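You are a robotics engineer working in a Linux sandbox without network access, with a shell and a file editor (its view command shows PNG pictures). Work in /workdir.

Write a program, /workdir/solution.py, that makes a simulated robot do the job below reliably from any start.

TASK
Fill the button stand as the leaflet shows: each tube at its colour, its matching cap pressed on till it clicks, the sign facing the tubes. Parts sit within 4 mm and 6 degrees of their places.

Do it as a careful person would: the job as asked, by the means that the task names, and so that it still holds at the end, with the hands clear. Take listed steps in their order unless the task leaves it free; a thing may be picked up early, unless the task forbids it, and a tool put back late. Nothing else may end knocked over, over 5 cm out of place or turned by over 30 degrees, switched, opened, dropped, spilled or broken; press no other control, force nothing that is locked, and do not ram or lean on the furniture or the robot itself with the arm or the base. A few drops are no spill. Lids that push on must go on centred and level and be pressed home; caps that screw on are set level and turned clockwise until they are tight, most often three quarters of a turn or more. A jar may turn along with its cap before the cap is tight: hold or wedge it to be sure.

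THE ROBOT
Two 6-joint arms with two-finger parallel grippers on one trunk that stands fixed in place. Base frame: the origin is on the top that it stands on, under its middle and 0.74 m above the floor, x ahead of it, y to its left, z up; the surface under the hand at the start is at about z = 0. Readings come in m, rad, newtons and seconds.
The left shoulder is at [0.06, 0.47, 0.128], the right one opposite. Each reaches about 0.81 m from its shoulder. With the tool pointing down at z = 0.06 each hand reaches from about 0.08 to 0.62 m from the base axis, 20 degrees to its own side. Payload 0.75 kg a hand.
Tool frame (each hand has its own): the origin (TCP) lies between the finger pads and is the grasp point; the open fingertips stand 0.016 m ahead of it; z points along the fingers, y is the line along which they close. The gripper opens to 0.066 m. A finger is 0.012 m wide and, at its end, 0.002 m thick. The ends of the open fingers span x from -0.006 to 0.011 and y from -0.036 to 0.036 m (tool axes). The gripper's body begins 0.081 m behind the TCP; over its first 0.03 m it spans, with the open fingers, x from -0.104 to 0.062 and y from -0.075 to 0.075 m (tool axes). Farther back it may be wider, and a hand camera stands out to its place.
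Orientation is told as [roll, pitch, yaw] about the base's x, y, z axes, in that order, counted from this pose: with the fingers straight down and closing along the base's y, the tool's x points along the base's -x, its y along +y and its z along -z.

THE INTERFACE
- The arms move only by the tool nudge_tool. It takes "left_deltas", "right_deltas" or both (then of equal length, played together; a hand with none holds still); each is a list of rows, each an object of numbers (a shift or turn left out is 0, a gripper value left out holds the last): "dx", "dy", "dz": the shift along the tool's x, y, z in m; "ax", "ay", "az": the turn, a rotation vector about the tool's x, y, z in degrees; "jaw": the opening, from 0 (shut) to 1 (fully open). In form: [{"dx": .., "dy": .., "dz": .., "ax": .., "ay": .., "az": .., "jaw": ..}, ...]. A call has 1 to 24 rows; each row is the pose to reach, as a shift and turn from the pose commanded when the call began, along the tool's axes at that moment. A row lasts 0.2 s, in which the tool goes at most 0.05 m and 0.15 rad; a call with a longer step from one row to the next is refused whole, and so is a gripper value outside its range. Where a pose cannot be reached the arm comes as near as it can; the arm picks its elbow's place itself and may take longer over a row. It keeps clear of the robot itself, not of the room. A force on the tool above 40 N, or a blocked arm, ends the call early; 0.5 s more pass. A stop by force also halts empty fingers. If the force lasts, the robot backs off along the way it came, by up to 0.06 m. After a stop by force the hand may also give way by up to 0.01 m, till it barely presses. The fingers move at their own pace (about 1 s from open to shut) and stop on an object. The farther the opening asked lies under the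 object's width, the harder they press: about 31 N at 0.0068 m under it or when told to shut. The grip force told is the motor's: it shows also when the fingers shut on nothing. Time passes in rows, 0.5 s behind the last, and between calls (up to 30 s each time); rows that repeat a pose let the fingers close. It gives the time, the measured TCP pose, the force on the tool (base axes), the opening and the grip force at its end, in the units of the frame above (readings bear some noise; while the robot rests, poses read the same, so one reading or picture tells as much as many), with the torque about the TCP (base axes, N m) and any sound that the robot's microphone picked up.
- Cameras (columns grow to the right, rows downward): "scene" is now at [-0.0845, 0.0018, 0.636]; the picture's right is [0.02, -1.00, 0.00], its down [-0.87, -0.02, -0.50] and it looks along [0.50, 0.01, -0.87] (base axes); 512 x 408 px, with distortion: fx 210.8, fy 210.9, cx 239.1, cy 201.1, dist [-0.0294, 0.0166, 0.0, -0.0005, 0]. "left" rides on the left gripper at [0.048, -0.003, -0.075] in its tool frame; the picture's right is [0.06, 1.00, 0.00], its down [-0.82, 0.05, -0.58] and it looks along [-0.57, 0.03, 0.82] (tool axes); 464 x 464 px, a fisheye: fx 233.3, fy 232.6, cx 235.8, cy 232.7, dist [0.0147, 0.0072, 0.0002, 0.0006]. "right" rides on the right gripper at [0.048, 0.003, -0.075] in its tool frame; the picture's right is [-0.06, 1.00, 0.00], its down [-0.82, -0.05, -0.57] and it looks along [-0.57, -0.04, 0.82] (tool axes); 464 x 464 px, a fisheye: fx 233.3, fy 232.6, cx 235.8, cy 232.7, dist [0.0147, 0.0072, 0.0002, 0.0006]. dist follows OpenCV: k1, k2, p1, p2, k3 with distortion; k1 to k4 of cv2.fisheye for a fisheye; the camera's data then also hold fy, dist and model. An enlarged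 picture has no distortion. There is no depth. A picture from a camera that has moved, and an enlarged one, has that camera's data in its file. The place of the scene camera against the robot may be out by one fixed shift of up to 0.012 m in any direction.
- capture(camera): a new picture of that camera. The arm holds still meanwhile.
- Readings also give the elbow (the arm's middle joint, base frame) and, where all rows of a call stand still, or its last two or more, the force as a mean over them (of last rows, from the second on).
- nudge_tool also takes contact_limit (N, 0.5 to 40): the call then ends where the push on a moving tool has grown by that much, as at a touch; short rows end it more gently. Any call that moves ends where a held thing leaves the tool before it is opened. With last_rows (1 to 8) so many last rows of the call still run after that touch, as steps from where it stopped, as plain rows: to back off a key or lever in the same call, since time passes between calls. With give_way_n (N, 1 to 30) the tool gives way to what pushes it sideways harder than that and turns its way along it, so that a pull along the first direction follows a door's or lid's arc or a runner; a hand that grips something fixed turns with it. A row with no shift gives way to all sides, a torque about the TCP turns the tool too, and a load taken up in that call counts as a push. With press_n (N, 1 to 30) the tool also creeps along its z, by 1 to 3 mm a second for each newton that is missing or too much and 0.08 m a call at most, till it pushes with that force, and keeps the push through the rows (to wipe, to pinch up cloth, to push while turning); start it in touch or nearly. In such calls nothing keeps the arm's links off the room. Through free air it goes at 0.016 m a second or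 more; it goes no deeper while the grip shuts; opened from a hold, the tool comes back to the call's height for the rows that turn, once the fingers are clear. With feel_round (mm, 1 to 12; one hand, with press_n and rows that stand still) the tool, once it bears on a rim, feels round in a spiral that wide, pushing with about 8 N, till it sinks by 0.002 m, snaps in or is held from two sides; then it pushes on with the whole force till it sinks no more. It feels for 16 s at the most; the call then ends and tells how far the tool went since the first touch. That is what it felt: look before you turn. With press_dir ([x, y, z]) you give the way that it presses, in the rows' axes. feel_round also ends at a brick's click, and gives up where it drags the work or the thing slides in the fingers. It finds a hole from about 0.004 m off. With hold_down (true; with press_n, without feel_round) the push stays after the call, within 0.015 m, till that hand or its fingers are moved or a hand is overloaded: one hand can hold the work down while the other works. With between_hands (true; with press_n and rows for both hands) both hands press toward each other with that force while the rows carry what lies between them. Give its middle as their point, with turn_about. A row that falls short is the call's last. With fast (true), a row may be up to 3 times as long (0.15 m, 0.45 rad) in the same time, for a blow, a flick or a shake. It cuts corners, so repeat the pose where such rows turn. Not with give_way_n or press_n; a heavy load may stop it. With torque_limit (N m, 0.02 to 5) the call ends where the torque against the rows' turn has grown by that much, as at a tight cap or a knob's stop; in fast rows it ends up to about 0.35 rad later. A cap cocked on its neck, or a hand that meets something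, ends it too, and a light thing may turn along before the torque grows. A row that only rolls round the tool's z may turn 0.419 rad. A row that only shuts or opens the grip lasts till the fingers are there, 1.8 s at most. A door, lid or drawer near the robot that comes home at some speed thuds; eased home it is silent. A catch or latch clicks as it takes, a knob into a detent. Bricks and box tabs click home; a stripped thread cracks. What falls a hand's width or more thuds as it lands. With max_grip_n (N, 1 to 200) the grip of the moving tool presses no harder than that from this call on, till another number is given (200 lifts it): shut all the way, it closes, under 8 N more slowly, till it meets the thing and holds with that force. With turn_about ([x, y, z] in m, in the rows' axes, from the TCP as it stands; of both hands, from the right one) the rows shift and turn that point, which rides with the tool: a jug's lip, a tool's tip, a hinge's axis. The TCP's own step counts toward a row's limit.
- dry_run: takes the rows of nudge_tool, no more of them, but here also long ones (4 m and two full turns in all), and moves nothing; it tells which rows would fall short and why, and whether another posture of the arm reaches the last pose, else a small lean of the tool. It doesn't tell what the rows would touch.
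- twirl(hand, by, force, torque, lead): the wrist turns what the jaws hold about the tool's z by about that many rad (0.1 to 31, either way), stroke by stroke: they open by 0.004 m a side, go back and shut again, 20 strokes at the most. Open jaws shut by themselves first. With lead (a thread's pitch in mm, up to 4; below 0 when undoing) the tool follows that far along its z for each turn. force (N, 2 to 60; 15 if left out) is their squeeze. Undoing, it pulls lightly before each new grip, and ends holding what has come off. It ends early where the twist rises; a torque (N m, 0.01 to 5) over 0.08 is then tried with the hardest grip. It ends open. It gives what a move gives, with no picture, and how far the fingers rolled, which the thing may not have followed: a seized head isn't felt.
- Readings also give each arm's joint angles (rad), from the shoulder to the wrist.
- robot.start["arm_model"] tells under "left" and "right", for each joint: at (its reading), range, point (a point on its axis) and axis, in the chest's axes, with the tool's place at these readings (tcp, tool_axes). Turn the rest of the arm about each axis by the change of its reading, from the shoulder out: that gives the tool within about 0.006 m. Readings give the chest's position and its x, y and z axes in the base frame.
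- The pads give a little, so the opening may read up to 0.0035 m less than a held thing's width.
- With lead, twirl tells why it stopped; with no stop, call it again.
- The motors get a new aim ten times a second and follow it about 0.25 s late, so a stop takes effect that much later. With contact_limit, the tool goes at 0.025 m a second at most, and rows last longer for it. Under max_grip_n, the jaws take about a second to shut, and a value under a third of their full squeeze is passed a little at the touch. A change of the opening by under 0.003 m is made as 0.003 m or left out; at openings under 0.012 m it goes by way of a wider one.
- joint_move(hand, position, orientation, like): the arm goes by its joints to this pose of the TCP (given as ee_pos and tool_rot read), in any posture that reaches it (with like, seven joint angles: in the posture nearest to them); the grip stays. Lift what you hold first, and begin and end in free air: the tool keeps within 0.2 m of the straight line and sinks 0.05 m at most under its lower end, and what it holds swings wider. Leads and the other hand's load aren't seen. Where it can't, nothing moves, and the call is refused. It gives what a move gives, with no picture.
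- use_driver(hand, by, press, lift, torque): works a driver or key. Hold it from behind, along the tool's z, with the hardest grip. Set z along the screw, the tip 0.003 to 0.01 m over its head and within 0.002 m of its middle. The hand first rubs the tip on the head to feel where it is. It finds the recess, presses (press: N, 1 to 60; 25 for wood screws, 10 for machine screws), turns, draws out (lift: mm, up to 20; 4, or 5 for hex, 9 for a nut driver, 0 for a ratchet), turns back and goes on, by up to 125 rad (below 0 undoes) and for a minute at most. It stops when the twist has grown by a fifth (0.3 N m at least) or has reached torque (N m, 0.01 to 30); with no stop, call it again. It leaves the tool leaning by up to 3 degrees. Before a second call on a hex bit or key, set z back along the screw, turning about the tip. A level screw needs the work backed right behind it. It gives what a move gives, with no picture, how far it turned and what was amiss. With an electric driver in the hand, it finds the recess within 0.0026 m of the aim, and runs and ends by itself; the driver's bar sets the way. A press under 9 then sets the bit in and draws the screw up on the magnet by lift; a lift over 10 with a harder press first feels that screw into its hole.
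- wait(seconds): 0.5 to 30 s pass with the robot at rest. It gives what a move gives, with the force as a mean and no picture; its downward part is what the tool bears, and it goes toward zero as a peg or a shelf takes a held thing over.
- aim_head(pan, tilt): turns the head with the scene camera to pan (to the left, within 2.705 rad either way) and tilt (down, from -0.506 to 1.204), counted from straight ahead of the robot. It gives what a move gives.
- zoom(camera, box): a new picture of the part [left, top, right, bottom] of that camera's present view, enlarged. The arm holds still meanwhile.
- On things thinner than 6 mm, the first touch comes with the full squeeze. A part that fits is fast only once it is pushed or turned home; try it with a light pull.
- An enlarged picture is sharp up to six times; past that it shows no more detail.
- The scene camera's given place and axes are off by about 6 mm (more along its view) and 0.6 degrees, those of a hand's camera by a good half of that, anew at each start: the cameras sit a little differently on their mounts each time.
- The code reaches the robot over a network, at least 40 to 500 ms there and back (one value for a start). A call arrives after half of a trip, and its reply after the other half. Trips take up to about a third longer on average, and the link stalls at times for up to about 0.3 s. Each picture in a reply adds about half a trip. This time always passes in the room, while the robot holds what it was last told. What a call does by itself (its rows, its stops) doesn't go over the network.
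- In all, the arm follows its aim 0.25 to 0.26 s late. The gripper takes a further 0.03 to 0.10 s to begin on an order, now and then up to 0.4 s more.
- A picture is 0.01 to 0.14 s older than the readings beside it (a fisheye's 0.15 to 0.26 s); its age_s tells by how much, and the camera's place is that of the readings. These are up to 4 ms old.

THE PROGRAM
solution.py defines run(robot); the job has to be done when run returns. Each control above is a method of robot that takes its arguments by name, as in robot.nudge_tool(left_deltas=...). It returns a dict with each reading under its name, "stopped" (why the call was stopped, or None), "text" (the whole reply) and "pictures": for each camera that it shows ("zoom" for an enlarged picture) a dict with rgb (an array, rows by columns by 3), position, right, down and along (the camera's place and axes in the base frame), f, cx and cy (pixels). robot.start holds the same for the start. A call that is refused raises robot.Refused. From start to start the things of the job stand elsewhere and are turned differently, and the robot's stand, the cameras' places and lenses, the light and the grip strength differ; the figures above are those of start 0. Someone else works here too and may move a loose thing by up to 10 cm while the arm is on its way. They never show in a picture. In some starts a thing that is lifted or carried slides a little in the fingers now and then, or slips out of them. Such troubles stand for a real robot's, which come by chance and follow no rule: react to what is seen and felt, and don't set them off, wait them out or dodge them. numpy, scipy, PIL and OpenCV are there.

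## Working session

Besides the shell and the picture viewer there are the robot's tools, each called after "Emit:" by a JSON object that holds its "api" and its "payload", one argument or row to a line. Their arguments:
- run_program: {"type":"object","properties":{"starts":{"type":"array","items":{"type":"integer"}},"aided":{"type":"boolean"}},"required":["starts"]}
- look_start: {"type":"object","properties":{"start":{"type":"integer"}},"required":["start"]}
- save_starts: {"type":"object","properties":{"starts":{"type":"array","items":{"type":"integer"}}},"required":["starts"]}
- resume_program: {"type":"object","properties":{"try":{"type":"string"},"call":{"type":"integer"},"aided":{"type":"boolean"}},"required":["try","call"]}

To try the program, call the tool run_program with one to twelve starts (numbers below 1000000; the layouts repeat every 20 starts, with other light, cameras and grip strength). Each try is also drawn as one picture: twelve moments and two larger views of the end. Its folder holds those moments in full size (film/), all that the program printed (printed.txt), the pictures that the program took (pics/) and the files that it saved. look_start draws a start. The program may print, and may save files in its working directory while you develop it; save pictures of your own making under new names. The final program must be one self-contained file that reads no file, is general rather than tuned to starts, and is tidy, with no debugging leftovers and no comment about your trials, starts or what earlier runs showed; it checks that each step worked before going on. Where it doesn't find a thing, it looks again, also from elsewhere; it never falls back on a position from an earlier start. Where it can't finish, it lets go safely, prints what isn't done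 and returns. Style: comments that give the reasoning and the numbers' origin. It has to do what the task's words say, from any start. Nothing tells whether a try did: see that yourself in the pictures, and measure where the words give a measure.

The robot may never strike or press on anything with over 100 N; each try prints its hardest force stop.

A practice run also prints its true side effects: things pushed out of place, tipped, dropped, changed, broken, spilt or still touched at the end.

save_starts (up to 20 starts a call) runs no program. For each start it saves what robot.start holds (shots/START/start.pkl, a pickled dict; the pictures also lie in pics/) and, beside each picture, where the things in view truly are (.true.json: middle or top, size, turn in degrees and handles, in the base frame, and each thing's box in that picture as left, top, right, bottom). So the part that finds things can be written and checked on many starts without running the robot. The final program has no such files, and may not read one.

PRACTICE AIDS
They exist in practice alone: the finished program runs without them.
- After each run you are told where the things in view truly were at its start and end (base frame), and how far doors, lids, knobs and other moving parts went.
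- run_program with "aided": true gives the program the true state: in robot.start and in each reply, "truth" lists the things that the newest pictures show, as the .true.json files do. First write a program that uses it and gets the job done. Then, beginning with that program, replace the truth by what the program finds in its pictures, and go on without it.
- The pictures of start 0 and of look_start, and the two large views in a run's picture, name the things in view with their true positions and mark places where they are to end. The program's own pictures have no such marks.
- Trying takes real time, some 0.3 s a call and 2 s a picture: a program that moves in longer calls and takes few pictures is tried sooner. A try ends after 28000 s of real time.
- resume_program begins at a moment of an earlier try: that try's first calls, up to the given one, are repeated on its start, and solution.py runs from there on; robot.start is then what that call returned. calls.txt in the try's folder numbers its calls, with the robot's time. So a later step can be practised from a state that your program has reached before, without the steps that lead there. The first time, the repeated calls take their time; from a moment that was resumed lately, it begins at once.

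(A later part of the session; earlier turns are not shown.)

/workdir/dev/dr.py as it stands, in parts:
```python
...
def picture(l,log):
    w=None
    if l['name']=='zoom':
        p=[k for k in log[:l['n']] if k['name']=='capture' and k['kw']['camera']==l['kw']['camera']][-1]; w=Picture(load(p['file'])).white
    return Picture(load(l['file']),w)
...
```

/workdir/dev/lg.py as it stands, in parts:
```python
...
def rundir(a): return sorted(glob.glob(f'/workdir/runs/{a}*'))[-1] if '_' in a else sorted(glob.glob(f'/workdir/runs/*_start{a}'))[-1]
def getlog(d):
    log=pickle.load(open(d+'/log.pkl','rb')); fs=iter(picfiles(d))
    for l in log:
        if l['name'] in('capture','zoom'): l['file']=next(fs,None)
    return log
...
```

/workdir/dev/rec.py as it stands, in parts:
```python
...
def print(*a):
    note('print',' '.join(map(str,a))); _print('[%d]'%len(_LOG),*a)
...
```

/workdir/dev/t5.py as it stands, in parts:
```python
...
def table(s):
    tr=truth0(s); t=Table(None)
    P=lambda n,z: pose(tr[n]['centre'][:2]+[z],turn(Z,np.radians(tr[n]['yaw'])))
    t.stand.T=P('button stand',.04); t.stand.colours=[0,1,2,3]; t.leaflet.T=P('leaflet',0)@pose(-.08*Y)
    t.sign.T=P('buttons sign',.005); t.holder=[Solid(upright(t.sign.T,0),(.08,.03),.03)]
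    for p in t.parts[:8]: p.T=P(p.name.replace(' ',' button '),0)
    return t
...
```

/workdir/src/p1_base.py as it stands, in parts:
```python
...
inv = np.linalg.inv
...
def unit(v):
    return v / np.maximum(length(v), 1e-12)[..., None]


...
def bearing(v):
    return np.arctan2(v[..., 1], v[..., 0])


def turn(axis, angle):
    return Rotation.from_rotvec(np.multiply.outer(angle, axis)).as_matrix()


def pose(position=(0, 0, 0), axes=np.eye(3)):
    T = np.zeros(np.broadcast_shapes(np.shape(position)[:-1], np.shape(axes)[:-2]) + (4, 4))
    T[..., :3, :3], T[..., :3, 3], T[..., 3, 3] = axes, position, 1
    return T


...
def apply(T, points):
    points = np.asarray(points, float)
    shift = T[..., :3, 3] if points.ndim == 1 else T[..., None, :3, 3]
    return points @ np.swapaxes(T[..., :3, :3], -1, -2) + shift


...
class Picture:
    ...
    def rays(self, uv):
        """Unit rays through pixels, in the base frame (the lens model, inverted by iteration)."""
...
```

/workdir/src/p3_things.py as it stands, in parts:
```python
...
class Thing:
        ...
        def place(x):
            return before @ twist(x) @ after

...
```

```bash
cd /workdir && cat src/p6_table.py src/p7_job.py
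```

```text
# ---------------------------------------------------------------- what lies where

WORK_LOW, WORK_HIGH = np.array([-0.05, -0.55]), np.array([0.72, 0.55])  # the part of the table that is searched


def refine(pic, merit, T, cov):
    """The best pose near T by that merit, and its merit."""
    def merits(x):
        return merit(pic, inv(pic.T) @ T @ twist(x))

    x = search(merits, cov, 5, 150)
    return merits(x[None])[0], T @ twist(x)


def best_match(pic, merit, mask, seen_at, frames, cov, allowed=None):
    """Tries a thing in each of the frames at the pixels of the mask, taken to lie seen_at over the table."""
    uv = np.argwhere(mask)[:, ::-1]
    places = pic.on_plane(np.random.default_rng(0).permutation(uv)[:3000], seen_at) * [1, 1, 0]
    places = places[np.all((places[:, :2] > WORK_LOW) & (places[:, :2] < WORK_HIGH), 1)]
    if allowed is not None:
        places = places[allowed(places)]
    if not len(places):
        return -np.inf, None
    T = (pose(places[:300])[:, None] @ frames).reshape(-1, 4, 4)
    return best_of(refine(pic, merit, T[k], cov) for k in np.argsort(-merit(pic, inv(pic.T) @ T))[:4])


def best_of(finds):
    return max(finds, key=lambda find: find[0])


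def upright(T, height):
    return pose([*T[:2, 3], height], turn(Z, bearing(T[:3, 0])))


def turns_at(height, angles):
    return pose(height * Z, turn(Z, angles))


class Table:
    """The things of the job and the obstacles, as the pictures last showed them."""

    def __init__(self, link):
        self.link, self.stand, self.leaflet, self.sign = link, Stand(), Leaflet(), Sign()
        self.tubes, self.caps = [Tube(c) for c in range(4)], [Cap(c) for c in range(4)]
        self.parts = [*self.tubes, *self.caps, self.sign]  # in the leaflet's order
        self.holder, self.correction, self.pictures = [], None, []

    def solids(self, *without):
        things = [thing for thing in (self.stand, self.leaflet, *self.parts) if thing not in without]
        return MAST + self.holder + [solid for thing in things if thing.T is not None for solid in thing.solids()]

    def place(self, part):
        """The pose in which the part is to end."""
        stand = self.stand
        if part is self.sign:
            return stand.T @ pose(stand.SLOT - part.SEAT * Z)
        foot = stand.HOLES[stand.colours.index(part.colour)] - stand.HOLE_DEPTH * Z
        return stand.T @ pose(foot + (Tube.HEIGHT - Cap.SEAT) * Z if isinstance(part, Cap) else foot)

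    def survey(self, in_hand):
        """Finds everything with the scene camera. A part that doesn't show is left without a pose."""
        whole = self.link.capture("scene")
        self.find_stand(whole)
        foot = (whole.pale[:-3] > 1.1) & (whole.pale[:-3] > whole.pale[3:] + 0.12)
        merit, T = best_match(whole, self.leaflet.merit, foot, 0, turns_at(0, np.radians(np.arange(-130, -45, 3))),
                              doubts([25, 6, 0], [0, 0, 2]), lambda places: np.abs(places[:, 1]) < 0.4)
        self.leaflet.last_merit = merit
        if merit > self.leaflet.least_merit:
            self.leaflet.T = T
        self.pictures = [self.link.zoom("scene", whole, box_skin([0.05, y, 0], [0.58, y + 0.5, 0.05], 1))
                         for y in (-0.04, -0.46)]
        for part in self.parts:
            if part in in_hand:
                part.T = None
            elif not part.done:
                self.spot(part, self.pictures)
        sign = self.sign
        if sign.T is not None and not sign.done:
            close = self.link.zoom("scene", whole, apply(sign.T, 1.15 * (sign.skin() - sign.pivot) + sign.pivot))
            self.orient_sign(close)

    def find_stand(self, whole):
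        """The stand lies level and its size is known, so the first sight of it also corrects the camera's pose."""
        stand, first = self.stand, self.correction is None
        if not first:
            whole.T = self.correction @ whole.T
        cov = doubts([6, 6, 0], [0, 0, 3])
        finds = [best_match(whole, stand.merit, whole.labels == WOOD, stand.HEIGHT, turns_at(stand.HEIGHT, around(48)), cov)]
        _, T = best_of(finds if first else finds + [refine(whole, stand.merit, stand.T, cov)])
        if T is None:
            raise Setback("the stand doesn't show")
        close = self.link.zoom("scene", whole, apply(T, box_skin([-0.14, -0.07, 0], [0.14, 0.07, 0], 1)))
        if first:
            _, T = refine(close, stand.merit, T, doubts([3, 3, 8], [0, 0, 1.5]))
            marks = close.label_at(close.project(apply(T, stand.MARKS))).tolist()
            if sorted(marks) != [RED, YELLOW, GREEN, BLUE]:
                raise Setback("the stand's colour marks don't show")
            stand.colours = marks
        seen = stand.align(close, T, doubts([5, 5, 8], [0.6, 0.6, 2]) if first else doubts([4, 4, 0.5], [0, 0, 2]))
        if seen is None:
            raise Setback("the stand doesn't show")
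        T = upright(seen, stand.HEIGHT)
        if first:
            self.correction = T @ inv(seen)
            whole.T = self.correction @ whole.T
        else:
            for part in self.parts:
                if part.done:
                    part.T = T @ inv(stand.T) @ part.T
        stand.T = T

    def on_stand(self, places):
        return np.all(np.abs(apply(inv(self.stand.T), places)[..., :2]) < self.stand.HALF + 0.005, -1)

    def under_leaflet(self, places):
        if self.leaflet.T is None:
            return np.zeros(len(places), bool)
        x, y, _ = apply(inv(self.leaflet.T), places).T
        return (np.abs(x) < self.leaflet.HALF + 0.03) & (y > -0.01)

    def spot(self, part, pictures):
        """Seeks a part in the pictures: in its place, on the table or on the stand."""
        if part is self.sign:
            merit, T = best_of(best_match(pic, part.far_merit, pic.labels == BOARD, 0.095, turns_at(part.IN_HOLDER, around(36)[:18]),
                                          doubts([10, 10, 0], [0, 0, 6]), lambda places: ~self.under_leaflet(places))
                               for pic in pictures)
        else:
            cov = doubts([3, 3, 0], [0, 0, 0])
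            merit, T = best_of(refine(pic, part.far_merit, self.place(part), cov) for pic in pictures)
            if merit < part.least_merit or length((T - self.place(part))[:2, 3]) > 0.008:
                levels = ((0, lambda places: ~self.on_stand(places) & ~self.under_leaflet(places)),
                          (self.stand.HEIGHT, self.on_stand))
                merit, T = best_of(best_match(pic, part.far_merit, pic.labels == part.colour, level + part.TOP, pose(level * Z)[None],
                                              cov, allowed) for pic in pictures for level, allowed in levels)
        part.T, part.last_merit = (T if merit >= part.least_merit else None), merit

    def orient_sign(self, pic):
        sign = self.sign
        seen = sign.align(pic, sign.T, doubts([6, 10, 3], [1, 0.5, 4]), merit=sign.far_merit)
        if seen is not None:
            sign.T = upright(seen, sign.IN_HOLDER)
        if sign.shows_print(pic) != (apply(inv(sign.T), pic.T[:3, 3])[1] < 0):
            sign.T = sign.T @ pose(axes=turn(Z, np.pi))
        self.holder = [Solid(upright(sign.T, 0), (0.08, 0.03), 0.03)]


# ---------------------------------------------------------------- the job

class Job:
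    def __init__(self, robot):
        self.link = Link(robot)
        self.arms = [Arm(self.link, "left"), Arm(self.link, "right")]
        self.table = Table(self.link)

    def run(self):
        self.link.call("aim_head", pan=0, tilt=1.0)
        for part in self.table.parts:
            for _ in range(8):
                try:
                    self.work_on(part)
                except Setback as why:
                    print(f"{part.name}: {why}")
                if part.done:
                    break
        for arm in self.arms:
            self.park(arm)
        print("Not done:", [part.name for part in self.table.parts if not part.done])

    def work_on(self, part):
        self.survey()
        arm = next((arm for arm in self.arms if arm.load is part), None)
        if arm is None:
            if part.T is None:
                raise Setback("it doesn't show")
            arm, tool = self.choose_grip(part)
            self.fetch(arm, part, tool)
        self.deliver(arm, part)

    def survey(self):
        for arm in self.arms:
            self.park(arm)
        self.table.survey([arm.load for arm in self.arms])

    # ------------------------------------------------ getting about

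    def travel(self, arm, goal, jaw=None):
        skin = hand_skin(max(arm.value("opening"), jaw or 0))
        if arm.load is not None:
            skin = np.concatenate([skin, apply(arm.held, arm.load.skin())])
        arm.move(*find_way(arm, goal, skin, [TABLE, *self.table.solids(arm.load)]), jaw=jaw)

    def park(self, arm):
        """Puts the hand high in front of its shoulder, out of the scene camera's way."""
        tilt = 0 if arm.load is None else chart(arm, arm.tool)[4]
        goal = unchart(arm, np.array([[-0.13 * np.sign(arm.shoulder[1]), 0.22, 0.34, 0, tilt]]))[0]
        if length((arm.tool - goal)[:3, 3]) > 0.04:
            self.travel(arm, goal)

    def vantage(self, arm, point, swing, tilt, jaw=None):
        """Brings the hand to where its camera looks down on the point from about 0.25 m."""
        way = bearing(point - arm.shoulder)
        tools = np.array([pose(point * [1, 1, 0] - back * radial(way) + height * Z, attitude(way + swing, tilt))
                          for back in np.arange(0.03, 0.25, 0.03) for height in (0.2, 0.24)])
        able = (arm.slack(tools) > 0.015) & (clearance(tools, hand_skin(OPEN), self.table.solids()) > 0.035)
        if not able.any():
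            raise Setback(f"the {arm.name} hand has nowhere to look from")
        self.travel(arm, tools[able.argmax()], jaw)
        return arm.look()

    def calibrate(self, arm):
        """Finds the camera's place on the hand, then the arm's errors from sights of the stand in several poses."""
        stand, fingers_found = self.table.stand, False
        for swing, tilt in ((0, 0.1), (0.7, 0.3), (-0.6, 0.2)):
            pic = self.vantage(arm, stand.T[:3, 3], swing, tilt, OPEN)
            fingers_found = fingers_found or arm.find_fingers(pic)
            if fingers_found or swing < 0:
                arm.find_itself(pic, stand)
        arm.calibrated = True

    # ------------------------------------------------ taking things

    def placings(self, arm, part, grips, give=0):
        """For each grip, the cost and the tool pose of putting the part in its place with this arm."""
        table = self.table
        solids = table.solids(part, table.tubes[part.colour]) if isinstance(part, Cap) else table.solids(part)
        return best_stances(arm, part, table.place(part), grips, part.ENTRY, part.WIDTH + 0.01, solids, give)

    def choose_grip(self, part):
        """The arm and tool pose to take the part with: one that can also put it in, if there is any."""
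        grips, costs = part.grips()
        options = []
        for arm in self.arms:
            picks, tools = best_stances(arm, part, part.T, grips, part.RISE, part.WIDTH + part.GAPE, self.table.solids(part))
            total = costs + picks + np.minimum(self.placings(arm, part, grips)[0], 5)
            options.append((total.min(), arm, tools[total.argmin()]))
        cost, arm, tool = min(options, key=lambda option: option[0])
        if not np.isfinite(cost):
            raise Setback("neither hand can get at it")
        return arm, tool

    def fetch(self, arm, part, tool):
        """Takes the part by the tool pose, as corrected by the hand's own sight of it, and lifts it."""
        if not arm.calibrated:
            self.calibrate(arm)
        held, expected = inv(tool) @ part.T, part.T
        self.travel(arm, raised(tool, part.RISE), part.WIDTH + part.GAPE)
        for _ in range(4):
            seen = part.align(arm.look(), part.T, doubts([6, 6, 2.5], [0.5, 0.5, part.TURN_DOUBT]))
            if seen is None or length((seen - expected)[:3, 3]) > 0.025:
                raise Setback("it isn't where it was")
            part.T, tool = seen, seen @ inv(held)
            if length((arm.tool - tool)[:2, 3]) < 0.0015:
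                break
            arm.settle(raised(tool, part.RISE), PAD, 0.001)
        arm.lower(arm.tool[2, 3] - tool[2, 3], 6, 0.005)
        # The fingers close only on what the camera sees between them: it may have been moved at the last moment.
        seen = part.align(arm.look(), part.T, doubts([2.5, 2.5, 2], [0.5, 0.5, part.TURN_DOUBT]))
        if seen is None or np.any(np.abs(apply(inv(arm.tool) @ seen @ inv(held), PAD) - PAD) > [0.005, 0.006, 0.005]):
            arm.move(raised(arm.tool, part.RISE))
            raise Setback("it isn't between the fingers")
        arm.held = inv(arm.tool) @ seen
        arm.jaws(0)
        if not part.least_opening < arm.value("opening") < part.WIDTH + 0.003:
            self.let_go(arm, part)
            raise Setback("the fingers didn't close on it")
        arm.load, part.T = part, None
        arm.held = pose(-arm.held[1, 3] * Y) @ arm.held  # the jaws centre what they close on
        arm.move(raised(arm.tool, part.RISE + 0.008), step=0.01)

    def see_load(self, arm, pic):
        """Measures how the load sits in the fingers. It can slide and pivot only in the plane of the pads."""
        part, grip = arm.load, inv(arm.held) @ pose(PAD)
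        axes = np.kron(np.eye(2), grip[:3, :3])
        for leeway in (1, 3):
            cov = axes @ doubts([2.5 * leeway, 1, 3 * leeway], [0.8, 1.5 * leeway, 0.8]) @ axes.T
            seen = part.align(pic, arm.tool @ arm.held, cov, grip[:3, 3])
            if seen is not None:
                arm.held = inv(arm.tool) @ seen
                return
        print(f"{part.name}: not seen in the fingers")

    def let_go(self, arm, part):
        """Opens a little, so as to clear the neighbours, and rises."""
        arm.load = None
        arm.jaws(min(OPEN, max(part.WIDTH, arm.value("opening")) + 0.011))
        arm.move(raised(arm.tool, part.RISE), step=0.008)

    # ------------------------------------------------ putting things in

    def deliver(self, arm, part):
        costs, tools = self.placings(arm, part, arm.held[None], 0.005)
        if not np.isfinite(costs[0]):
            return self.pass_on(arm, part)
        self.travel(arm, raised(tools[0], part.ENTRY))
        {Tube: self.put_tube, Cap: self.put_cap, Sign: self.put_sign}[type(part)](arm, part, tools[0] @ arm.held)

    def sight(self, arm):
        """One picture tells where the hand is against the stand, and where its load is."""
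        pic = arm.look()
        arm.find_itself(pic, self.table.stand)
        self.see_load(arm, pic)
        return pic

    def hover(self, arm, T, point=np.zeros(3), tolerance=0.0009):
        """Brings the load to the pose T, till the camera shows its point right over where that belongs."""
        for _ in range(4):
            arm.settle(T @ inv(arm.held), apply(arm.held, point), 0.0007)
            self.sight(arm)
            if length((apply(arm.tool @ arm.held, point) - apply(T, point))[:2]) < tolerance:
                break

    def height_over(self, arm, T):
        return (arm.tool @ arm.held - T)[2, 3]

    def put_tube(self, arm, tube, place):
        for _ in range(3):
            self.sight(arm)
            self.hover(arm, raised(place, tube.SEAT + 0.01))
            arm.lower(self.height_over(arm, place) + 0.012, 5)
            if self.height_over(arm, place) < 0.008:
                tube.T = place
                self.let_go(arm, tube)
                return self.check(arm, tube, place)
            print(f"{tube.name}: it met the hole's rim")
            arm.move(raised(arm.tool, 0.04), step=0.008)
        raise Setback("it doesn't go into its hole")

    def check(self, arm, part, place):
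        """A part counts as done once the hand, which has let go of it, sees it in its place."""
        pic = arm.look()
        arm.find_itself(pic, self.table.stand)
        seen = part.align(pic, place, doubts([2.5, 2.5, 2.5], [1.5, 1.5, 0]))
        if seen is None or length((seen - place)[:3, 3]) > 0.004 or lean(seen) > np.radians(5):
            raise Setback("it isn't seen in its place")
        part.T, part.done = seen, True

    def put_cap(self, arm, cap, place):
        tube = self.table.tubes[cap.colour]
        for _ in range(3):
            seen = tube.align(self.sight(arm), self.table.place(tube), doubts([2, 2, 0.7], [1, 1, 0]))
            if seen is None:
                raise Setback("its tube doesn't show")
            aim = pose([*apply(seen, tube.HEIGHT * Z)[:2], place[2, 3]], place[:3, :3])
            self.hover(arm, raised(aim, cap.SEAT + 0.009))
            arm.lower(self.height_over(arm, aim) + 0.012, 4)
            if self.height_over(arm, aim) < 0.007:
                clicked = self.press(arm)
                cap.T = aim
                self.let_go(arm, cap)
                if not clicked:
                    raise Setback("it didn't click")
                return self.check(arm, cap, aim)
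            print(f"{cap.name}: it met the tube's rim")
            arm.move(raised(aim, cap.ENTRY) @ inv(arm.held), step=0.008)
        raise Setback("it doesn't go onto its tube")

    def press(self, arm):
        """Presses down, harder each time, till a click is heard. A stop on force also takes the push off again."""
        return any("snap" in arm.lower(0.06, force) for force in (9, 12, 15))

    def pass_on(self, arm, part):
        """Sets the part down on a free spot of the table that suits the other arm."""
        if isinstance(part, Sign):
            raise Setback("no hand-over yet")
        other, (grips, grip_costs) = self.other(arm), part.grips()
        solids = self.table.solids(part)
        spots = pose([[x, y, 0] for x in np.arange(0.12, 0.45, 0.03) for y in np.arange(-0.24, 0.25, 0.03)])
        room = np.minimum(clearance(spots, part.skin(), solids), 0.06) + 0.2 * np.minimum(
            0, 0.52 - np.maximum(*(length(spots[:, :2, 3] - a.shoulder[:2]) for a in self.arms)))
        onward = grip_costs + self.placings(other, part, grips)[0]
        options = []
        for k in np.argsort(-room)[:12]:
            here, tools = best_stances(arm, part, spots[k], arm.held[None], part.RISE, part.WIDTH + 0.01, solids)
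            there, _ = best_stances(other, part, spots[k], grips, part.RISE, part.WIDTH + part.GAPE, solids)
            options.append((here[0] + np.min(there + onward) + 3 * strain(room[k] - 0.01, 0.05), tools[0]))
        cost, tool = min(options, key=lambda option: option[0])
        if not np.isfinite(cost):
            raise Setback("there is no spot that both hands can use")
        spot = tool @ arm.held
        self.travel(arm, raised(tool, part.RISE))
        self.see_load(arm, arm.look())
        arm.settle(raised(spot, 0.02) @ inv(arm.held), PAD, 0.003)
        arm.lower(0.04, 4)
        part.T = spot
        self.let_go(arm, part)

    def other(self, arm):
        return self.arms[1 - self.arms.index(arm)]

    def put_sign(self, arm, sign, place):
        pic = self.sight(arm)
        self.link.zoom(arm.name, pic, apply(arm.tool @ arm.held, sign.skin()))
        self.hover(arm, raised(place, sign.SEAT + 0.01))
        self.link.zoom(arm.name, arm.look(), apply(arm.tool @ arm.held, sign.skin()))
        self.link.zoom("scene", self.link.capture("scene"), apply(arm.tool @ arm.held, 1.3 * sign.skin()))
        arm.lower(0.06, 4)
        print("sign at", self.height_over(arm, place))
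        arm.look()
        self.let_go(arm, sign)
        sign.T, sign.done = place, True
        arm.look()


def run(robot):
    Job(robot).run()
```

```bash
cd /workdir/dev && cat rec.py ed.py lg.py dr.py common.py mont.py t5.py t6.py
```

```text
# ======== development recorder (not part of the final program)
import pickle as _pk, traceback as _tb, sys as _sys
_LOG=[]; _NOTES=[]
def _where():
    return '>'.join(f.name for f in _tb.extract_stack() if f.name in vars(Job) and f.name not in('run','work_on') or f.name in('settle','lower','jaws'))
_call0=Link.call
def _call(self,name,**kw):
    r=_call0(self,name,**kw)
    e=dict(n=len(_LOG)+1,name=name,where=_where(),kw={k:(v if 'deltas' not in k else (len(v),v[-1])) for k,v in kw.items()},stopped=r['stopped'],text=r['text'],truth=r.get('truth'),
           state={k:v for k,v in self.state.items() if k.startswith(('left_','right_','clock'))},notes=[])
    j=_JOB[0]
    if hasattr(j,'table'):
        e['arms']={a.name:dict(tool=a.tool,mount=a.mount.copy(),held=a.held,load=a.load and a.load.name) for a in j.arms}; e['stand']=j.table.stand.T
    _LOG.append(e)
    return r
Link.call=_call
def note(*a):
    if _LOG: _LOG[-1]['notes'].append(a)
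_fit0=Fit.__init__
def _fit(self,views,cov,start,*a):
    _fit0(self,views,cov,start,*a)
    pic,ed,place=views[0]
    note('fit',dict(thing=getattr(getattr(ed,'__self__',None),'name','fingers'),x=self.x,start=start,hits=self.hits,share=self.share,C=place(self.x),C0=place(0*self.x),T=pic.T@place(self.x),white=pic.white,cov=cov))
Fit.__init__=_fit
_print=print
def print(*a):
    note('print',' '.join(map(str,a))); _print('[%d]'%len(_LOG),*a)
_JOB=[None]
_init0=Job.__init__
def _init(self,robot):
    _JOB[0]=self; _init0(self,robot)
Job.__init__=_init
_run0=run
def run(robot):
    try: _run0(robot)
    finally: _pk.dump(_LOG,open('log.pkl','wb'))
import glob
def sub(a,b,n=1):
    fs=[f for f in sorted(glob.glob('/workdir/src/p*.py')) if a in open(f).read()]
    assert fs,('missing',a)
    tot=sum(open(f).read().count(a) for f in fs)
    assert n==0 or tot==n,(tot,a)
    for f in fs:
        s=open(f).read(); open(f,'w').write(s.replace(a,b))
def between(a,b,new):
    fs=[f for f in sorted(glob.glob('/workdir/src/p*.py')) if a in open(f).read()]
    assert len(fs)==1,(fs,a)
    s=open(fs[0]).read(); assert s.count(a)==1,a
    i=s.index(a); j=s.index(b,i+len(a)) if b else len(s)
    open(fs[0],'w').write(s[:i]+new+s[j:])
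from common import *
exec(source('1','2','3','4','5','6'))
def rundir(a): return sorted(glob.glob(f'/workdir/runs/{a}*'))[-1] if '_' in a else sorted(glob.glob(f'/workdir/runs/*_start{a}'))[-1]
def getlog(d):
    log=pickle.load(open(d+'/log.pkl','rb')); fs=iter(picfiles(d))
    for l in log:
        if l['name'] in('capture','zoom'): l['file']=next(fs,None)
    return log
def tname(n): return 'buttons sign' if n=='sign' else 'button stand' if n=='stand' else n.replace(' ',' button ')
def f(v,k=1,p=1): return '['+' '.join(f'%.{p}f'%(x*k) for x in np.ravel(v))+']'
def line(l,track=None):
    kw=l['kw']; h=next((k[:-7] for k in kw if k.endswith('_deltas')),kw.get('camera'))
    o=f"{l['n']} {l['where'][-30:]} {l['name'][:4]} {str(h)[0]}"
    if l['name']=='nudge_tool':
        a=l['arms'][h]; s=l['state']
        o+=f" n{kw[h+'_deltas'][0]} p{f(a['tool'][:3,3],1e3)} F{f(s[h+'_contact_force'])} o{s[h+'_opening']*1e3:.1f}"+''.join(f' {k[:7]}={v}' for k,v in kw.items() if 'deltas' not in k and k!='press_dir')
        if l['stopped']: o+=' STOP '+l['stopped'][:18]+'..'+l['stopped'].split(':',1)[-1][:25]
        o+=''.join(' '+x for x in l['text'].split('\n') if x.startswith('heard'))
    for n in l['notes']:
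        if n[0]=='fit': d=n[1]; o+=f" | {d['thing']} {f(d['x'][:3],1e3)}{f(d['x'][3:],57.3)} {d['hits']}/{d['share']:.2f}"
        else: o+=' || '+str(n[1])
    for t in l['truth'] or []:
        if track and t['name'] in map(tname,track): o+=f" <{t['name'][:3]+t['name'][-3:]} {f(t['centre'],1e3,0)} t{t['tilt']}>"
    return o
if __name__=='__main__':
    log=getlog(rundir(sys.argv[1]))
    for r in sys.argv[2].split(','):
        a,b=map(int,r.split('-'))
        for l in log[a-1:b]: print(line(l,sys.argv[3:]))
from lg import *
def thing_of(n):
    if n=='sign': return Sign()
    if n=='stand': s=Stand(); s.colours=[0,1,2,3]; return s
    if n=='fingers': return None
    c,k=n.split(); return {'tube':Tube,'cap':Cap}[k](COLOURS.index(c))
def picture(l,log):
    w=None
    if l['name']=='zoom':
        p=[k for k in log[:l['n']] if k['name']=='capture' and k['kw']['camera']==l['kw']['camera']][-1]; w=Picture(load(p['file'])).white
    return Picture(load(l['file']),w)
def overlay(pic,items,sc=2):
    im=cv2.resize(rgb8(pic),None,fx=sc,fy=sc,interpolation=cv2.INTER_CUBIC)
    for th,C in items:
        e=(th.edges if th else finger_edges)(inv(C)[:3,3])
        for p in pic.pixels(apply(C,e.arrays()[0])): cv2.circle(im,tuple(np.rint(np.clip((p+.5)*sc-.5,-9,5000)).astype(int)),1,(255,0,255),-1)
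        for p in match_edges(pic,C,e,2)[1]: cv2.circle(im,tuple(np.rint((p+.5)*sc-.5).astype(int)),1,(0,255,0),-1)
    return im
def draw(l,log,sc=2,plain=False):
    im=overlay(picture(l,log),[] if plain else [(thing_of(n[1]['thing']),n[1]['C']) for n in l['notes'] if n[0]=='fit'],sc)
    cv2.putText(im,str(l['n']),(im.shape[1]//2-20,20),0,.7,(0,255,255),2); return im
def tile(ims,cols):
    h=max(i.shape[0] for i in ims); w=max(i.shape[1] for i in ims)
    W=np.zeros((h*((len(ims)+cols-1)//cols),w*cols,3),np.uint8)
    for k,i in enumerate(ims): W[h*(k//cols):h*(k//cols)+i.shape[0],w*(k%cols):w*(k%cols)+i.shape[1]]=i
    return W
if __name__=='__main__':
    # dr.py run n,n,n [scale] [crop] [plain]
    log=getlog(rundir(sys.argv[1])); sc=float(sys.argv[3]) if len(sys.argv)>3 else 1; cr=int(sys.argv[4]) if len(sys.argv)>4 else 0
    ims=[draw(log[int(n)-1],log,sc,len(sys.argv)>5) for n in sys.argv[2].split(',')]
    if cr: ims=[i[:int(370*sc),int(cr*sc):-int(cr*sc)] for i in ims]
    cv2.imwrite('/workdir/view/a.png',tile(ims,min(len(ims),max(1,1900//ims[0].shape[1]))))
import sys,glob,json,pickle,os
sys.path.insert(0,'/workdir/dev')
import numpy as np, cv2
np.set_printoptions(precision=3,suppress=True,linewidth=200)
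def load(f):
    p=json.load(open(f[:-4]+'.json')); p['rgb']=cv2.imread(f)[...,::-1].copy(); return p
def source(*names):
    return ''.join(open(f).read()+'\n' for f in sorted(glob.glob('/workdir/src/p*.py')) if not names or os.path.basename(f)[1] in names)
def picfiles(d): return [f for f in sorted(glob.glob(d+'/pics/*.png')) if not os.path.basename(f).startswith('000')]
def shots(d):
    log=pickle.load(open(d+'/log.pkl','rb'))
    L=[l for l in log if l['name'] in('capture','zoom')]
    fs=picfiles(d); assert len(fs)==len(L),(len(fs),len(L))
    return log,list(zip(fs,L))
def truth0(s):
    T={}
    for c in ['scene','left','right']:
        for t in json.load(open(f'/workdir/shots/{s}/pics/000_{c}.true.json'))['things']: T[t['name']]=t
    return T
PAL=np.array([[0,0,255],[0,255,255],[0,255,0],[255,0,0],[90,160,230],[50,100,150],[20,50,90],[0,0,0],[90,90,0],[128,128,128],[255,255,255]],np.uint8)
def rgb8(p): return np.clip(p.rgb[...,::-1]*170,0,255).astype(np.uint8)
import sys,glob
from PIL import Image, ImageDraw
out=sys.argv[1]; cols=int(sys.argv[2]); fs=[]
for a in sys.argv[3:]: fs+=sorted(glob.glob(a))
ims=[Image.open(f).convert('RGB') for f in fs]
w=max(i.width for i in ims); h=max(i.height for i in ims)
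W=Image.new('RGB',(w*cols,h*((len(ims)+cols-1)//cols)))
for k,(i,f) in enumerate(zip(ims,fs)):
    ImageDraw.Draw(i).text((3,3),f.split('/')[-1],fill=(255,255,0)); W.paste(i,(w*(k%cols),h*(k//cols)))
W.save(out)
from common import *
exec(source('1','2','3','4','5','6'))
class FA(Arm):
    tool=None
    def __init__(s,n): s.name=n; s.shoulder=np.array([.06,.47*(1 if n=='left' else -1),.128])
def table(s):
    tr=truth0(s); t=Table(None)
    P=lambda n,z: pose(tr[n]['centre'][:2]+[z],turn(Z,np.radians(tr[n]['yaw'])))
    t.stand.T=P('button stand',.04); t.stand.colours=[0,1,2,3]; t.leaflet.T=P('leaflet',0)@pose(-.08*Y)
    t.sign.T=P('buttons sign',.005); t.holder=[Solid(upright(t.sign.T,0),(.08,.03),.03)]
    for p in t.parts[:8]: p.T=P(p.name.replace(' ',' button '),0)
    return t
arms=[FA('left'),FA('right')]
if __name__=='__main__':
  for s in range(20):
    t=table(s); o=f'{s:2}'
    for p in t.parts:
        G,c=p.grips(); so=t.solids(p)
        pk=[best_stances(a,p,p.T,G,p.RISE,p.WIDTH+p.GAPE,so)[0] for a in arms]
        so=t.solids(p,t.tubes[p.colour] if isinstance(p,Cap) else p)
        pt=[best_stances(a,p,t.place(p),G,p.ENTRY,p.WIDTH+.008,so)[0] for a in arms]
        tot=np.array(pk)+pt+c; i,k=np.unravel_index(tot.argmin(),tot.shape)
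        H=inv(G[k]); tilt=np.degrees(np.arccos(-H[2,2]))
        if np.isfinite(tot.min()): o+=f' {"LR"[i]}{tot.min():.1f}/{tilt:2.0f}'+(f' u{H[:3,3]@-unit(H[:3,0]*[1,1,0])*1e3:.0f} z{H[2,3]*1e3:.0f}' if p is t.sign else '')
        else: o+=' [%s>%s]'%(''.join(n for n,v in zip('LR',pk) if np.isfinite(v.min())),''.join(n+'%.1f'%(v+c).min() for n,v in zip('LR',pt) if np.isfinite(v.min())))
        p.T=t.place(p)
    print(o)
from t5 import *
for s in range(20):
    t=table(s); o=f'{s:2}'
    for p in t.parts[:8]: p.T=t.place(p)
    p=t.sign; G,c=p.grips(); so=t.solids(p); zz=apply(inv(G),PAD+.007*Z)[:,2]
    pk=[best_stances(a,p,p.T,G,p.RISE,p.WIDTH+p.GAPE,so)[0] for a in arms]
    pt=[best_stances(a,p,t.place(p),G,p.ENTRY,p.WIDTH+.008,so)[0] for a in arms]
    for zmin in (.14,.12,0):
        tot=np.array(pk)+pt+c+np.where(zz<zmin,np.inf,0); i,k=np.unravel_index(tot.argmin(),tot.shape)
        H=inv(G[k]); tilt=np.degrees(np.arcsin(H[:3,2]@np.cross(H[:3,1],Z)))
        if np.isfinite(tot.min()): o+=f' | {"LR"[i]}{tot.min():.1f} t{tilt:3.0f} u{apply(H,PAD+.007*Z)@np.cross(H[:3,1],Z)*1e3:4.0f} z{zz[k]*1e3:.0f} slack {arms[i].slack(raised(t.place(p)@H,p.ENTRY))*1e3:3.0f} {arms[i].slack(raised(p.T@H,p.RISE))*1e3:3.0f}'
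        else: o+=' | none'+' '*28
    print(o)
```

```bash
cd /workdir/dev && python3 dr.py 1 94,481,490,493 2 115 && cp ../view/a.png ../view/b.png && python3 dr.py 1 94,481,490,493 2 115 plain && python3 lg.py 1 476-495 sign
```

```text
476 survey>survey zoom s | stand [9.1 2.8 0.1][-0.0 -0.0 -0.3] 249/0.63 <butign [346 -249 85] t0>
477 survey>survey zoom s <butign [346 -249 85] t0>
478 survey>survey zoom s <butign [346 -249 85] t0>
479 survey>survey zoom s | sign [3.0 -1.8 -2.0][-0.6 0.5 -1.4] 175/0.68 <butign [346 -249 85] t0>
480 fetch>travel nudg r n17 p[349.9 -263.4 200.8] F[-2.2 0.3 -0.9] o33.6 <butign [346 -249 85] t0>
481 fetch capt r | sign [-6.5 -2.9 -3.6][-0.0 -0.1 -0.1] 67/0.61 <butign [346 -249 85] t0>
482 fetch>settle nudg r n10 p[351.8 -250.6 206.8] F[-0.9 0.5 1.6] o33.6 <butign [346 -249 85] t0>
483 fetch>settle nudg r n8 p[350.0 -255.2 200.9] F[0.2 0.6 1.6] o33.6 <butign [346 -249 85] t0>
484 fetch>settle nudg r n9 p[349.6 -252.0 202.0] F[0.3 0.0 0.9] o33.6 <butign [346 -249 85] t0>
485 fetch>settle nudg r n9 p[349.5 -255.3 200.2] F[0.6 -0.1 1.2] o33.6 <butign [346 -249 85] t0>
486 fetch capt r | sign [-4.0 -0.5 -1.2][-0.1 0.0 0.1] 76/0.72 <butign [346 -249 85] t0>
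487 fetch>settle nudg r n9 p[349.7 -249.8 200.2] F[0.4 0.3 1.1] o33.6 <butign [346 -249 85] t0>
488 fetch capt r | sign [-3.9 0.4 -1.6][0.0 0.1 -0.1] 84/0.83 <butign [346 -249 85] t0>
489 fetch>settle nudg r n9 p[350.3 -246.8 197.8] F[-0.2 -0.2 1.0] o33.6 <butign [346 -249 85] t0>
490 fetch capt r | sign [-3.4 -0.2 -0.6][0.0 0.2 -0.1] 90/0.88 <butign [346 -249 85] t0>
491 fetch>settle nudg r n9 p[349.7 -242.5 198.1] F[0.1 0.0 1.5] o33.6 <butign [346 -249 85] t0>
492 fetch>lower nudg r n12 p[349.8 -242.9 151.7] F[0.5 0.6 0.5] o33.6 contact=6 <butign [346 -249 85] t0>
493 fetch capt r | sign [1.2 -2.7 0.0][-0.5 0.0 -2.0] 13/0.10 <butign [346 -249 85] t0>
494 fetch nudg r n2 p[347.1 -242.9 185.7] F[-0.2 1.3 -1.3] o33.6 || sign: it isn't between the fingers <butign [346 -249 85] t0>
495 survey>park>travel nudg r n17 p[278.1 -440.0 268.9] F[-0.8 1.2 -2.1] o33.6 <butign [346 -249 85] t0>
```

View /workdir/view/b.png

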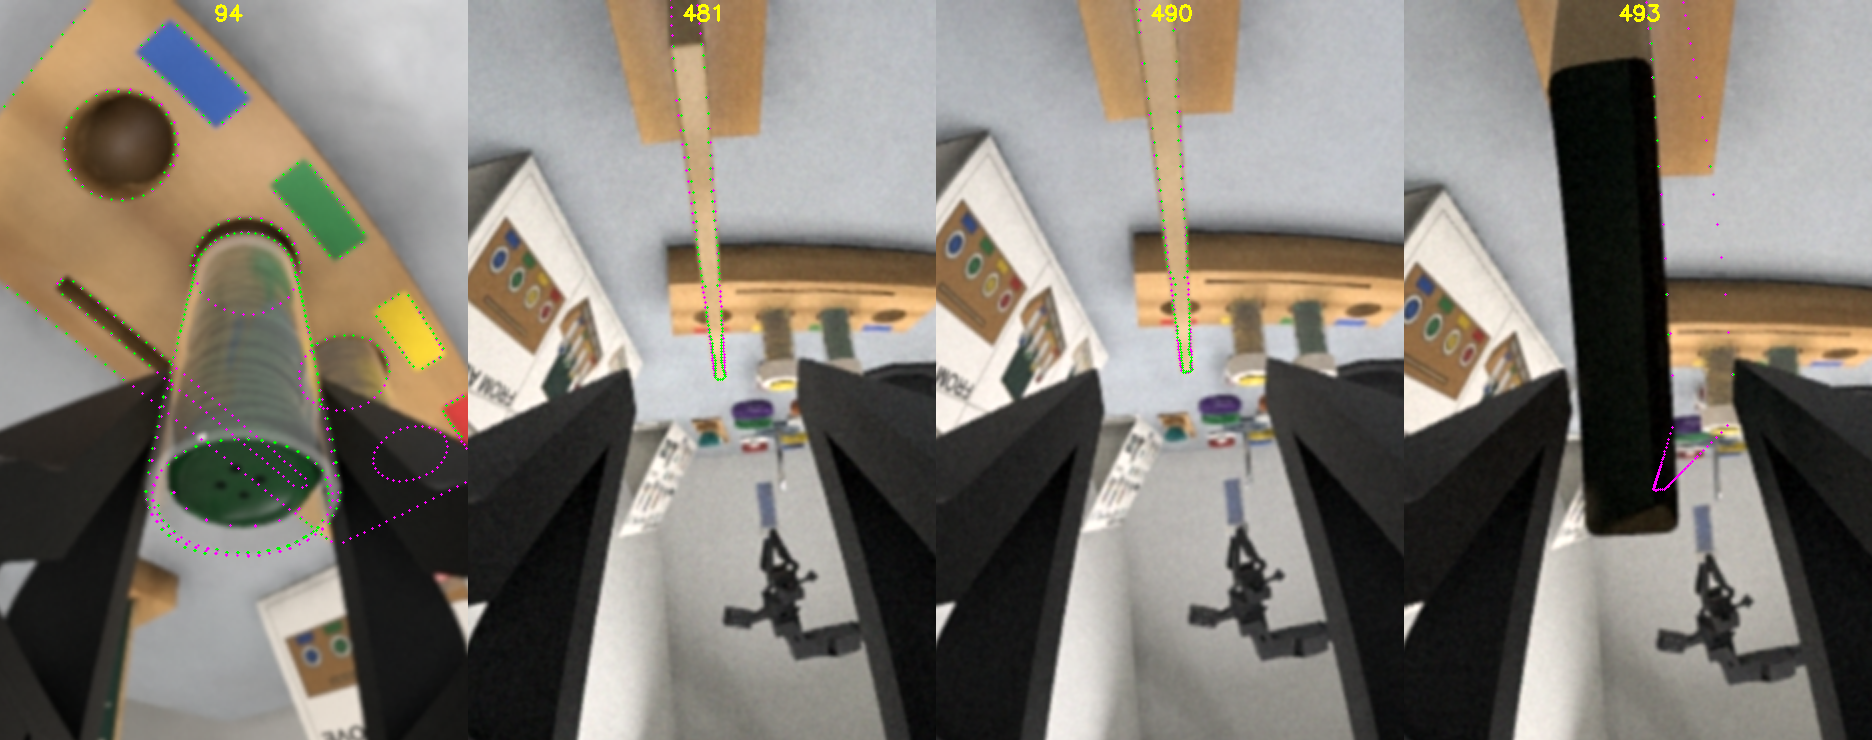

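View /workdir/view/a.png

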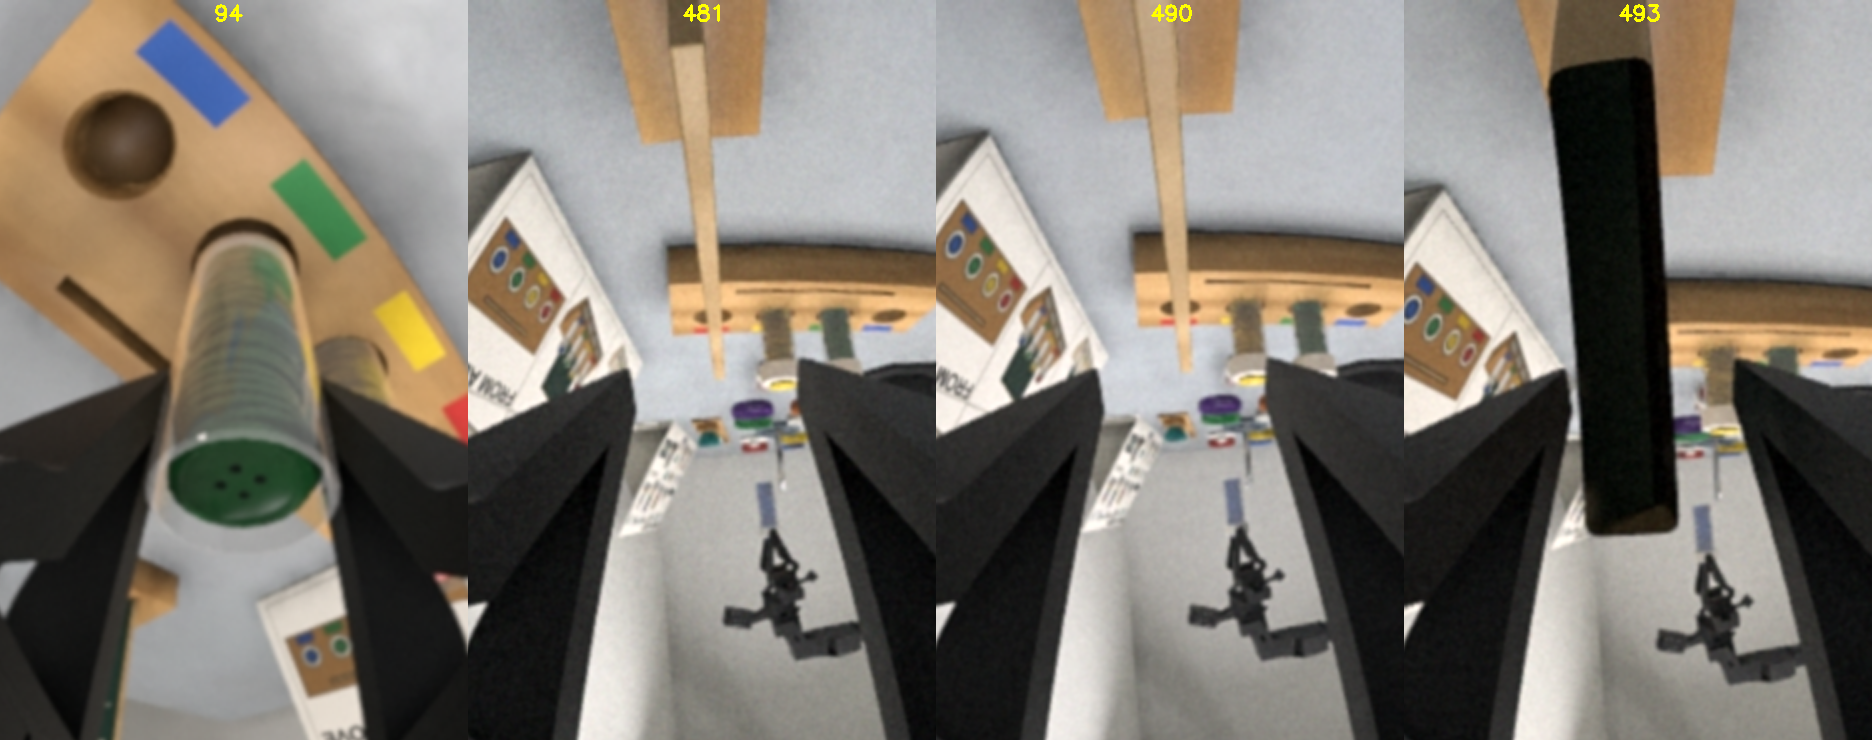

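```bash
cd /workdir/dev && python3 t6.py && cat > t7.py <<'E'
from t5 import *
for s in range(20):
    t=table(s); pl=t.place(t.sign); eye=apply(inv(pl),np.array([-.0845,0,.636])); e2=apply(inv(t.sign.T),np.array([-.0845,0,.636]))
    print(s,'stand',np.round(t.stand.T[:2,3],2),'yaw %4.0f'%np.degrees(bearing(t.stand.T[:3,0])),'scene face angle %4.0f'%np.degrees(np.arcsin(unit(eye-.08*Z)[1])),'| sign',np.round(t.sign.T[:2,3],2),'yaw %4.0f'%np.degrees(bearing(t.sign.T[:3,0])),'face %4.0f'%np.degrees(np.arcsin(unit(e2-.08*Z)[1])))
E
python3 t7.py; python3 - <<'E'
import sys; sys.argv=['x']
from dr import *
log=getlog(rundir('1')); l=log[492]; pic=picture(l,log); a=l['arms']['right']; pic.T=a['tool']@a['mount']
t=[t for t in l['truth'] if t['name']=='buttons sign'][0]; print(t)
S=pose(np.array(t['centre'])-.08*Z,turn(Z,np.radians(t['yaw'])))
eye=apply(inv(S),pic.T[:3,3]); print(eye, inv(S)[:3,:3]@pic.T[:3,2])
for uv in ([115+(1600-1404)/2,62/2],[115+(1630-1404)/2,530/2]):
    d=inv(S)[:3,:3]@pic.rays(np.array(uv)); 
    s=(np.sign(eye[0])*.07-eye[0])/d[0]; print(uv,d,s,s*(pic.rays(np.array(uv))@pic.T[:3,2]))
E
```

```text
 0 | R0.4 t 10 u -42 z147 slack  57  38 | R0.4 t 10 u -42 z147 slack  57  38 | R0.4 t 10 u -42 z147 slack  57  38
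 1 | R0.5 t 40 u -14 z147 slack  32  95 | R0.5 t 40 u -14 z147 slack  32  95 | R0.5 t 40 u -14 z147 slack  32  95
 2 | none                             | none                             | none                            
 3 | L2.0 t 70 u -56 z147 slack  84   0 | L2.0 t 70 u -56 z147 slack  84   0 | L2.0 t 70 u -56 z147 slack  84   0
 4 | R0.3 t 30 u -28 z147 slack  64  58 | R0.3 t 30 u -28 z147 slack  64  58 | R0.3 t 30 u -28 z147 slack  64  58
 5 | R2.3 t 40 u   0 z147 slack   5   4 | R2.3 t 40 u   0 z147 slack   5   4 | R2.3 t 40 u   0 z147 slack   5   4
 6 | R1.1 t 70 u -14 z147 slack  24  57 | R1.1 t 70 u -14 z147 slack  24  57 | R1.1 t 70 u -14 z147 slack  24  57
 7 | R1.4 t 20 u -42 z147 slack  17  14 | R1.4 t 20 u -42 z147 slack  17  14 | R1.4 t 20 u -42 z147 slack  17  14
 8 | R1.5 t 70 u -14 z147 slack  11  32 | R1.5 t 70 u -14 z147 slack  11  32 | R1.5 t 70 u -14 z147 slack  11  32
 9 | R0.5 t 20 u -28 z147 slack  38  33 | R0.5 t 20 u -28 z147 slack  38  33 | R0.5 t 20 u -28 z147 slack  38  33
10 | R0.3 t 20 u -28 z147 slack  67  64 | R0.3 t 20 u -28 z147 slack  67  64 | R0.3 t 20 u -28 z147 slack  67  64
11 | R0.2 t 20 u -28 z147 slack  86  70 | R0.2 t 20 u -28 z147 slack  86  70 | R0.2 t 20 u -28 z147 slack  86  70
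12 | R0.4 t 40 u -14 z147 slack  44  65 | R0.4 t 40 u -14 z147 slack  44  65 | R0.4 t 40 u -14 z147 slack  44  65
13 | R1.3 t 20 u -28 z147 slack  42   2 | R1.3 t 20 u -28 z147 slack  42   2 | R1.3 t 20 u -28 z147 slack  42   2
14 | none                             | none                             | none                            
15 | L0.5 t 50 u -14 z147 slack  76  40 | L0.5 t 50 u -14 z147 slack  76  40 | L0.5 t 50 u -14 z147 slack  76  40
16 | R0.6 t 40 u -14 z147 slack  36  32 | R0.6 t 40 u -14 z147 slack  36  32 | R0.6 t 40 u -14 z147 slack  36  32
17 | R0.3 t 30 u -28 z147 slack  90  42 | R0.3 t 30 u -28 z147 slack  90  42 | R0.3 t 30 u -28 z147 slack  90  42
18 | R0.7 t 60 u -14 z147 slack  55  32 | R0.7 t 60 u -14 z147 slack  55  32 | R0.7 t 60 u -14 z147 slack  55  32
19 | R0.3 t 20 u -28 z147 slack  92  50 | R0.3 t 20 u -28 z147 slack  92  50 | R0.3 t 20 u -28 z147 slack  92  50
0 stand [ 0.37 -0.04] yaw   59 scene face angle   33 | sign [ 0.45 -0.29] yaw  -95 face  -43
1 stand [0.28 0.05] yaw  171 scene face angle    6 | sign [ 0.35 -0.25] yaw  -93 face  -37
2 stand [0.25 0.02] yaw  -21 scene face angle  -16 | sign [ 0.39 -0.27] yaw  -90 face  -38
3 stand [0.4  0.04] yaw    2 scene face angle   -5 | sign [ 0.48 -0.21] yaw  -81 face  -40
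4 stand [ 0.4  -0.06] yaw   15 scene face angle   12 | sign [ 0.45 -0.36] yaw  -65 face  -23
5 stand [0.37 0.03] yaw   13 scene face angle    3 | sign [ 0.48 -0.26] yaw  -89 face  -42
6 stand [ 0.39 -0.05] yaw  -56 scene face angle  -33 | sign [ 0.44 -0.33] yaw  -90 face  -40
7 stand [ 0.32 -0.01] yaw   10 scene face angle    3 | sign [ 0.42 -0.27] yaw -108 face  -45
8 stand [ 0.27 -0.  ] yaw  -15 scene face angle  -12 | sign [ 0.52 -0.26] yaw  -60 face  -27
9 stand [0.33 0.01] yaw   43 scene face angle   20 | sign [ 0.43 -0.29] yaw  -90 face  -40
10 stand [ 0.39 -0.1 ] yaw  168 scene face angle   -3 | sign [ 0.49 -0.36] yaw  -95 face  -44
11 stand [ 0.32 -0.06] yaw -101 scene face angle  -39 | sign [ 0.46 -0.29] yaw  -91 face  -42
12 stand [ 0.42 -0.08] yaw  -80 scene face angle  -43 | sign [ 0.44 -0.35] yaw  -88 face  -38
13 stand [0.21 0.04] yaw -179 scene face angle   -0 | sign [ 0.48 -0.16] yaw  -55 face  -27
14 stand [0.27 0.06] yaw   18 scene face angle    2 | sign [ 0.55 -0.19] yaw -103 face  -50
15 stand [0.22 0.08] yaw   -4 scene face angle  -13 | sign [ 0.38 -0.11] yaw  -88 face  -39
16 stand [0.29 0.  ] yaw    6 scene face angle   -0 | sign [ 0.46 -0.33] yaw  -80 face  -35
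17 stand [0.3  0.01] yaw -162 scene face angle  -13 | sign [ 0.56 -0.22] yaw -101 face  -50
18 stand [0.39 0.06] yaw -178 scene face angle    0 | sign [ 0.57 -0.14] yaw  -89 face  -49
19 stand [ 0.4  -0.11] yaw -131 scene face angle  -39 | sign [ 0.48 -0.34] yaw  -75 face  -32
{'name': 'buttons sign', 'centre': [0.346, -0.249, 0.085], 'size': [0.14, 0.004, 0.16], 'yaw': -93.0, 'tilt': 0, 'foot_top_z': [0.005, 0.165]}
[0.078 0.002 0.158] [-0.996  0.039 -0.081]
[213.0, 31.0] [-0.587  0.072 -0.807] 0.013636626820487085 0.008900158137099904
[228.0, 265.0] [-0.995  0.079  0.056] 0.0080391359706727 0.00795732042383759
```

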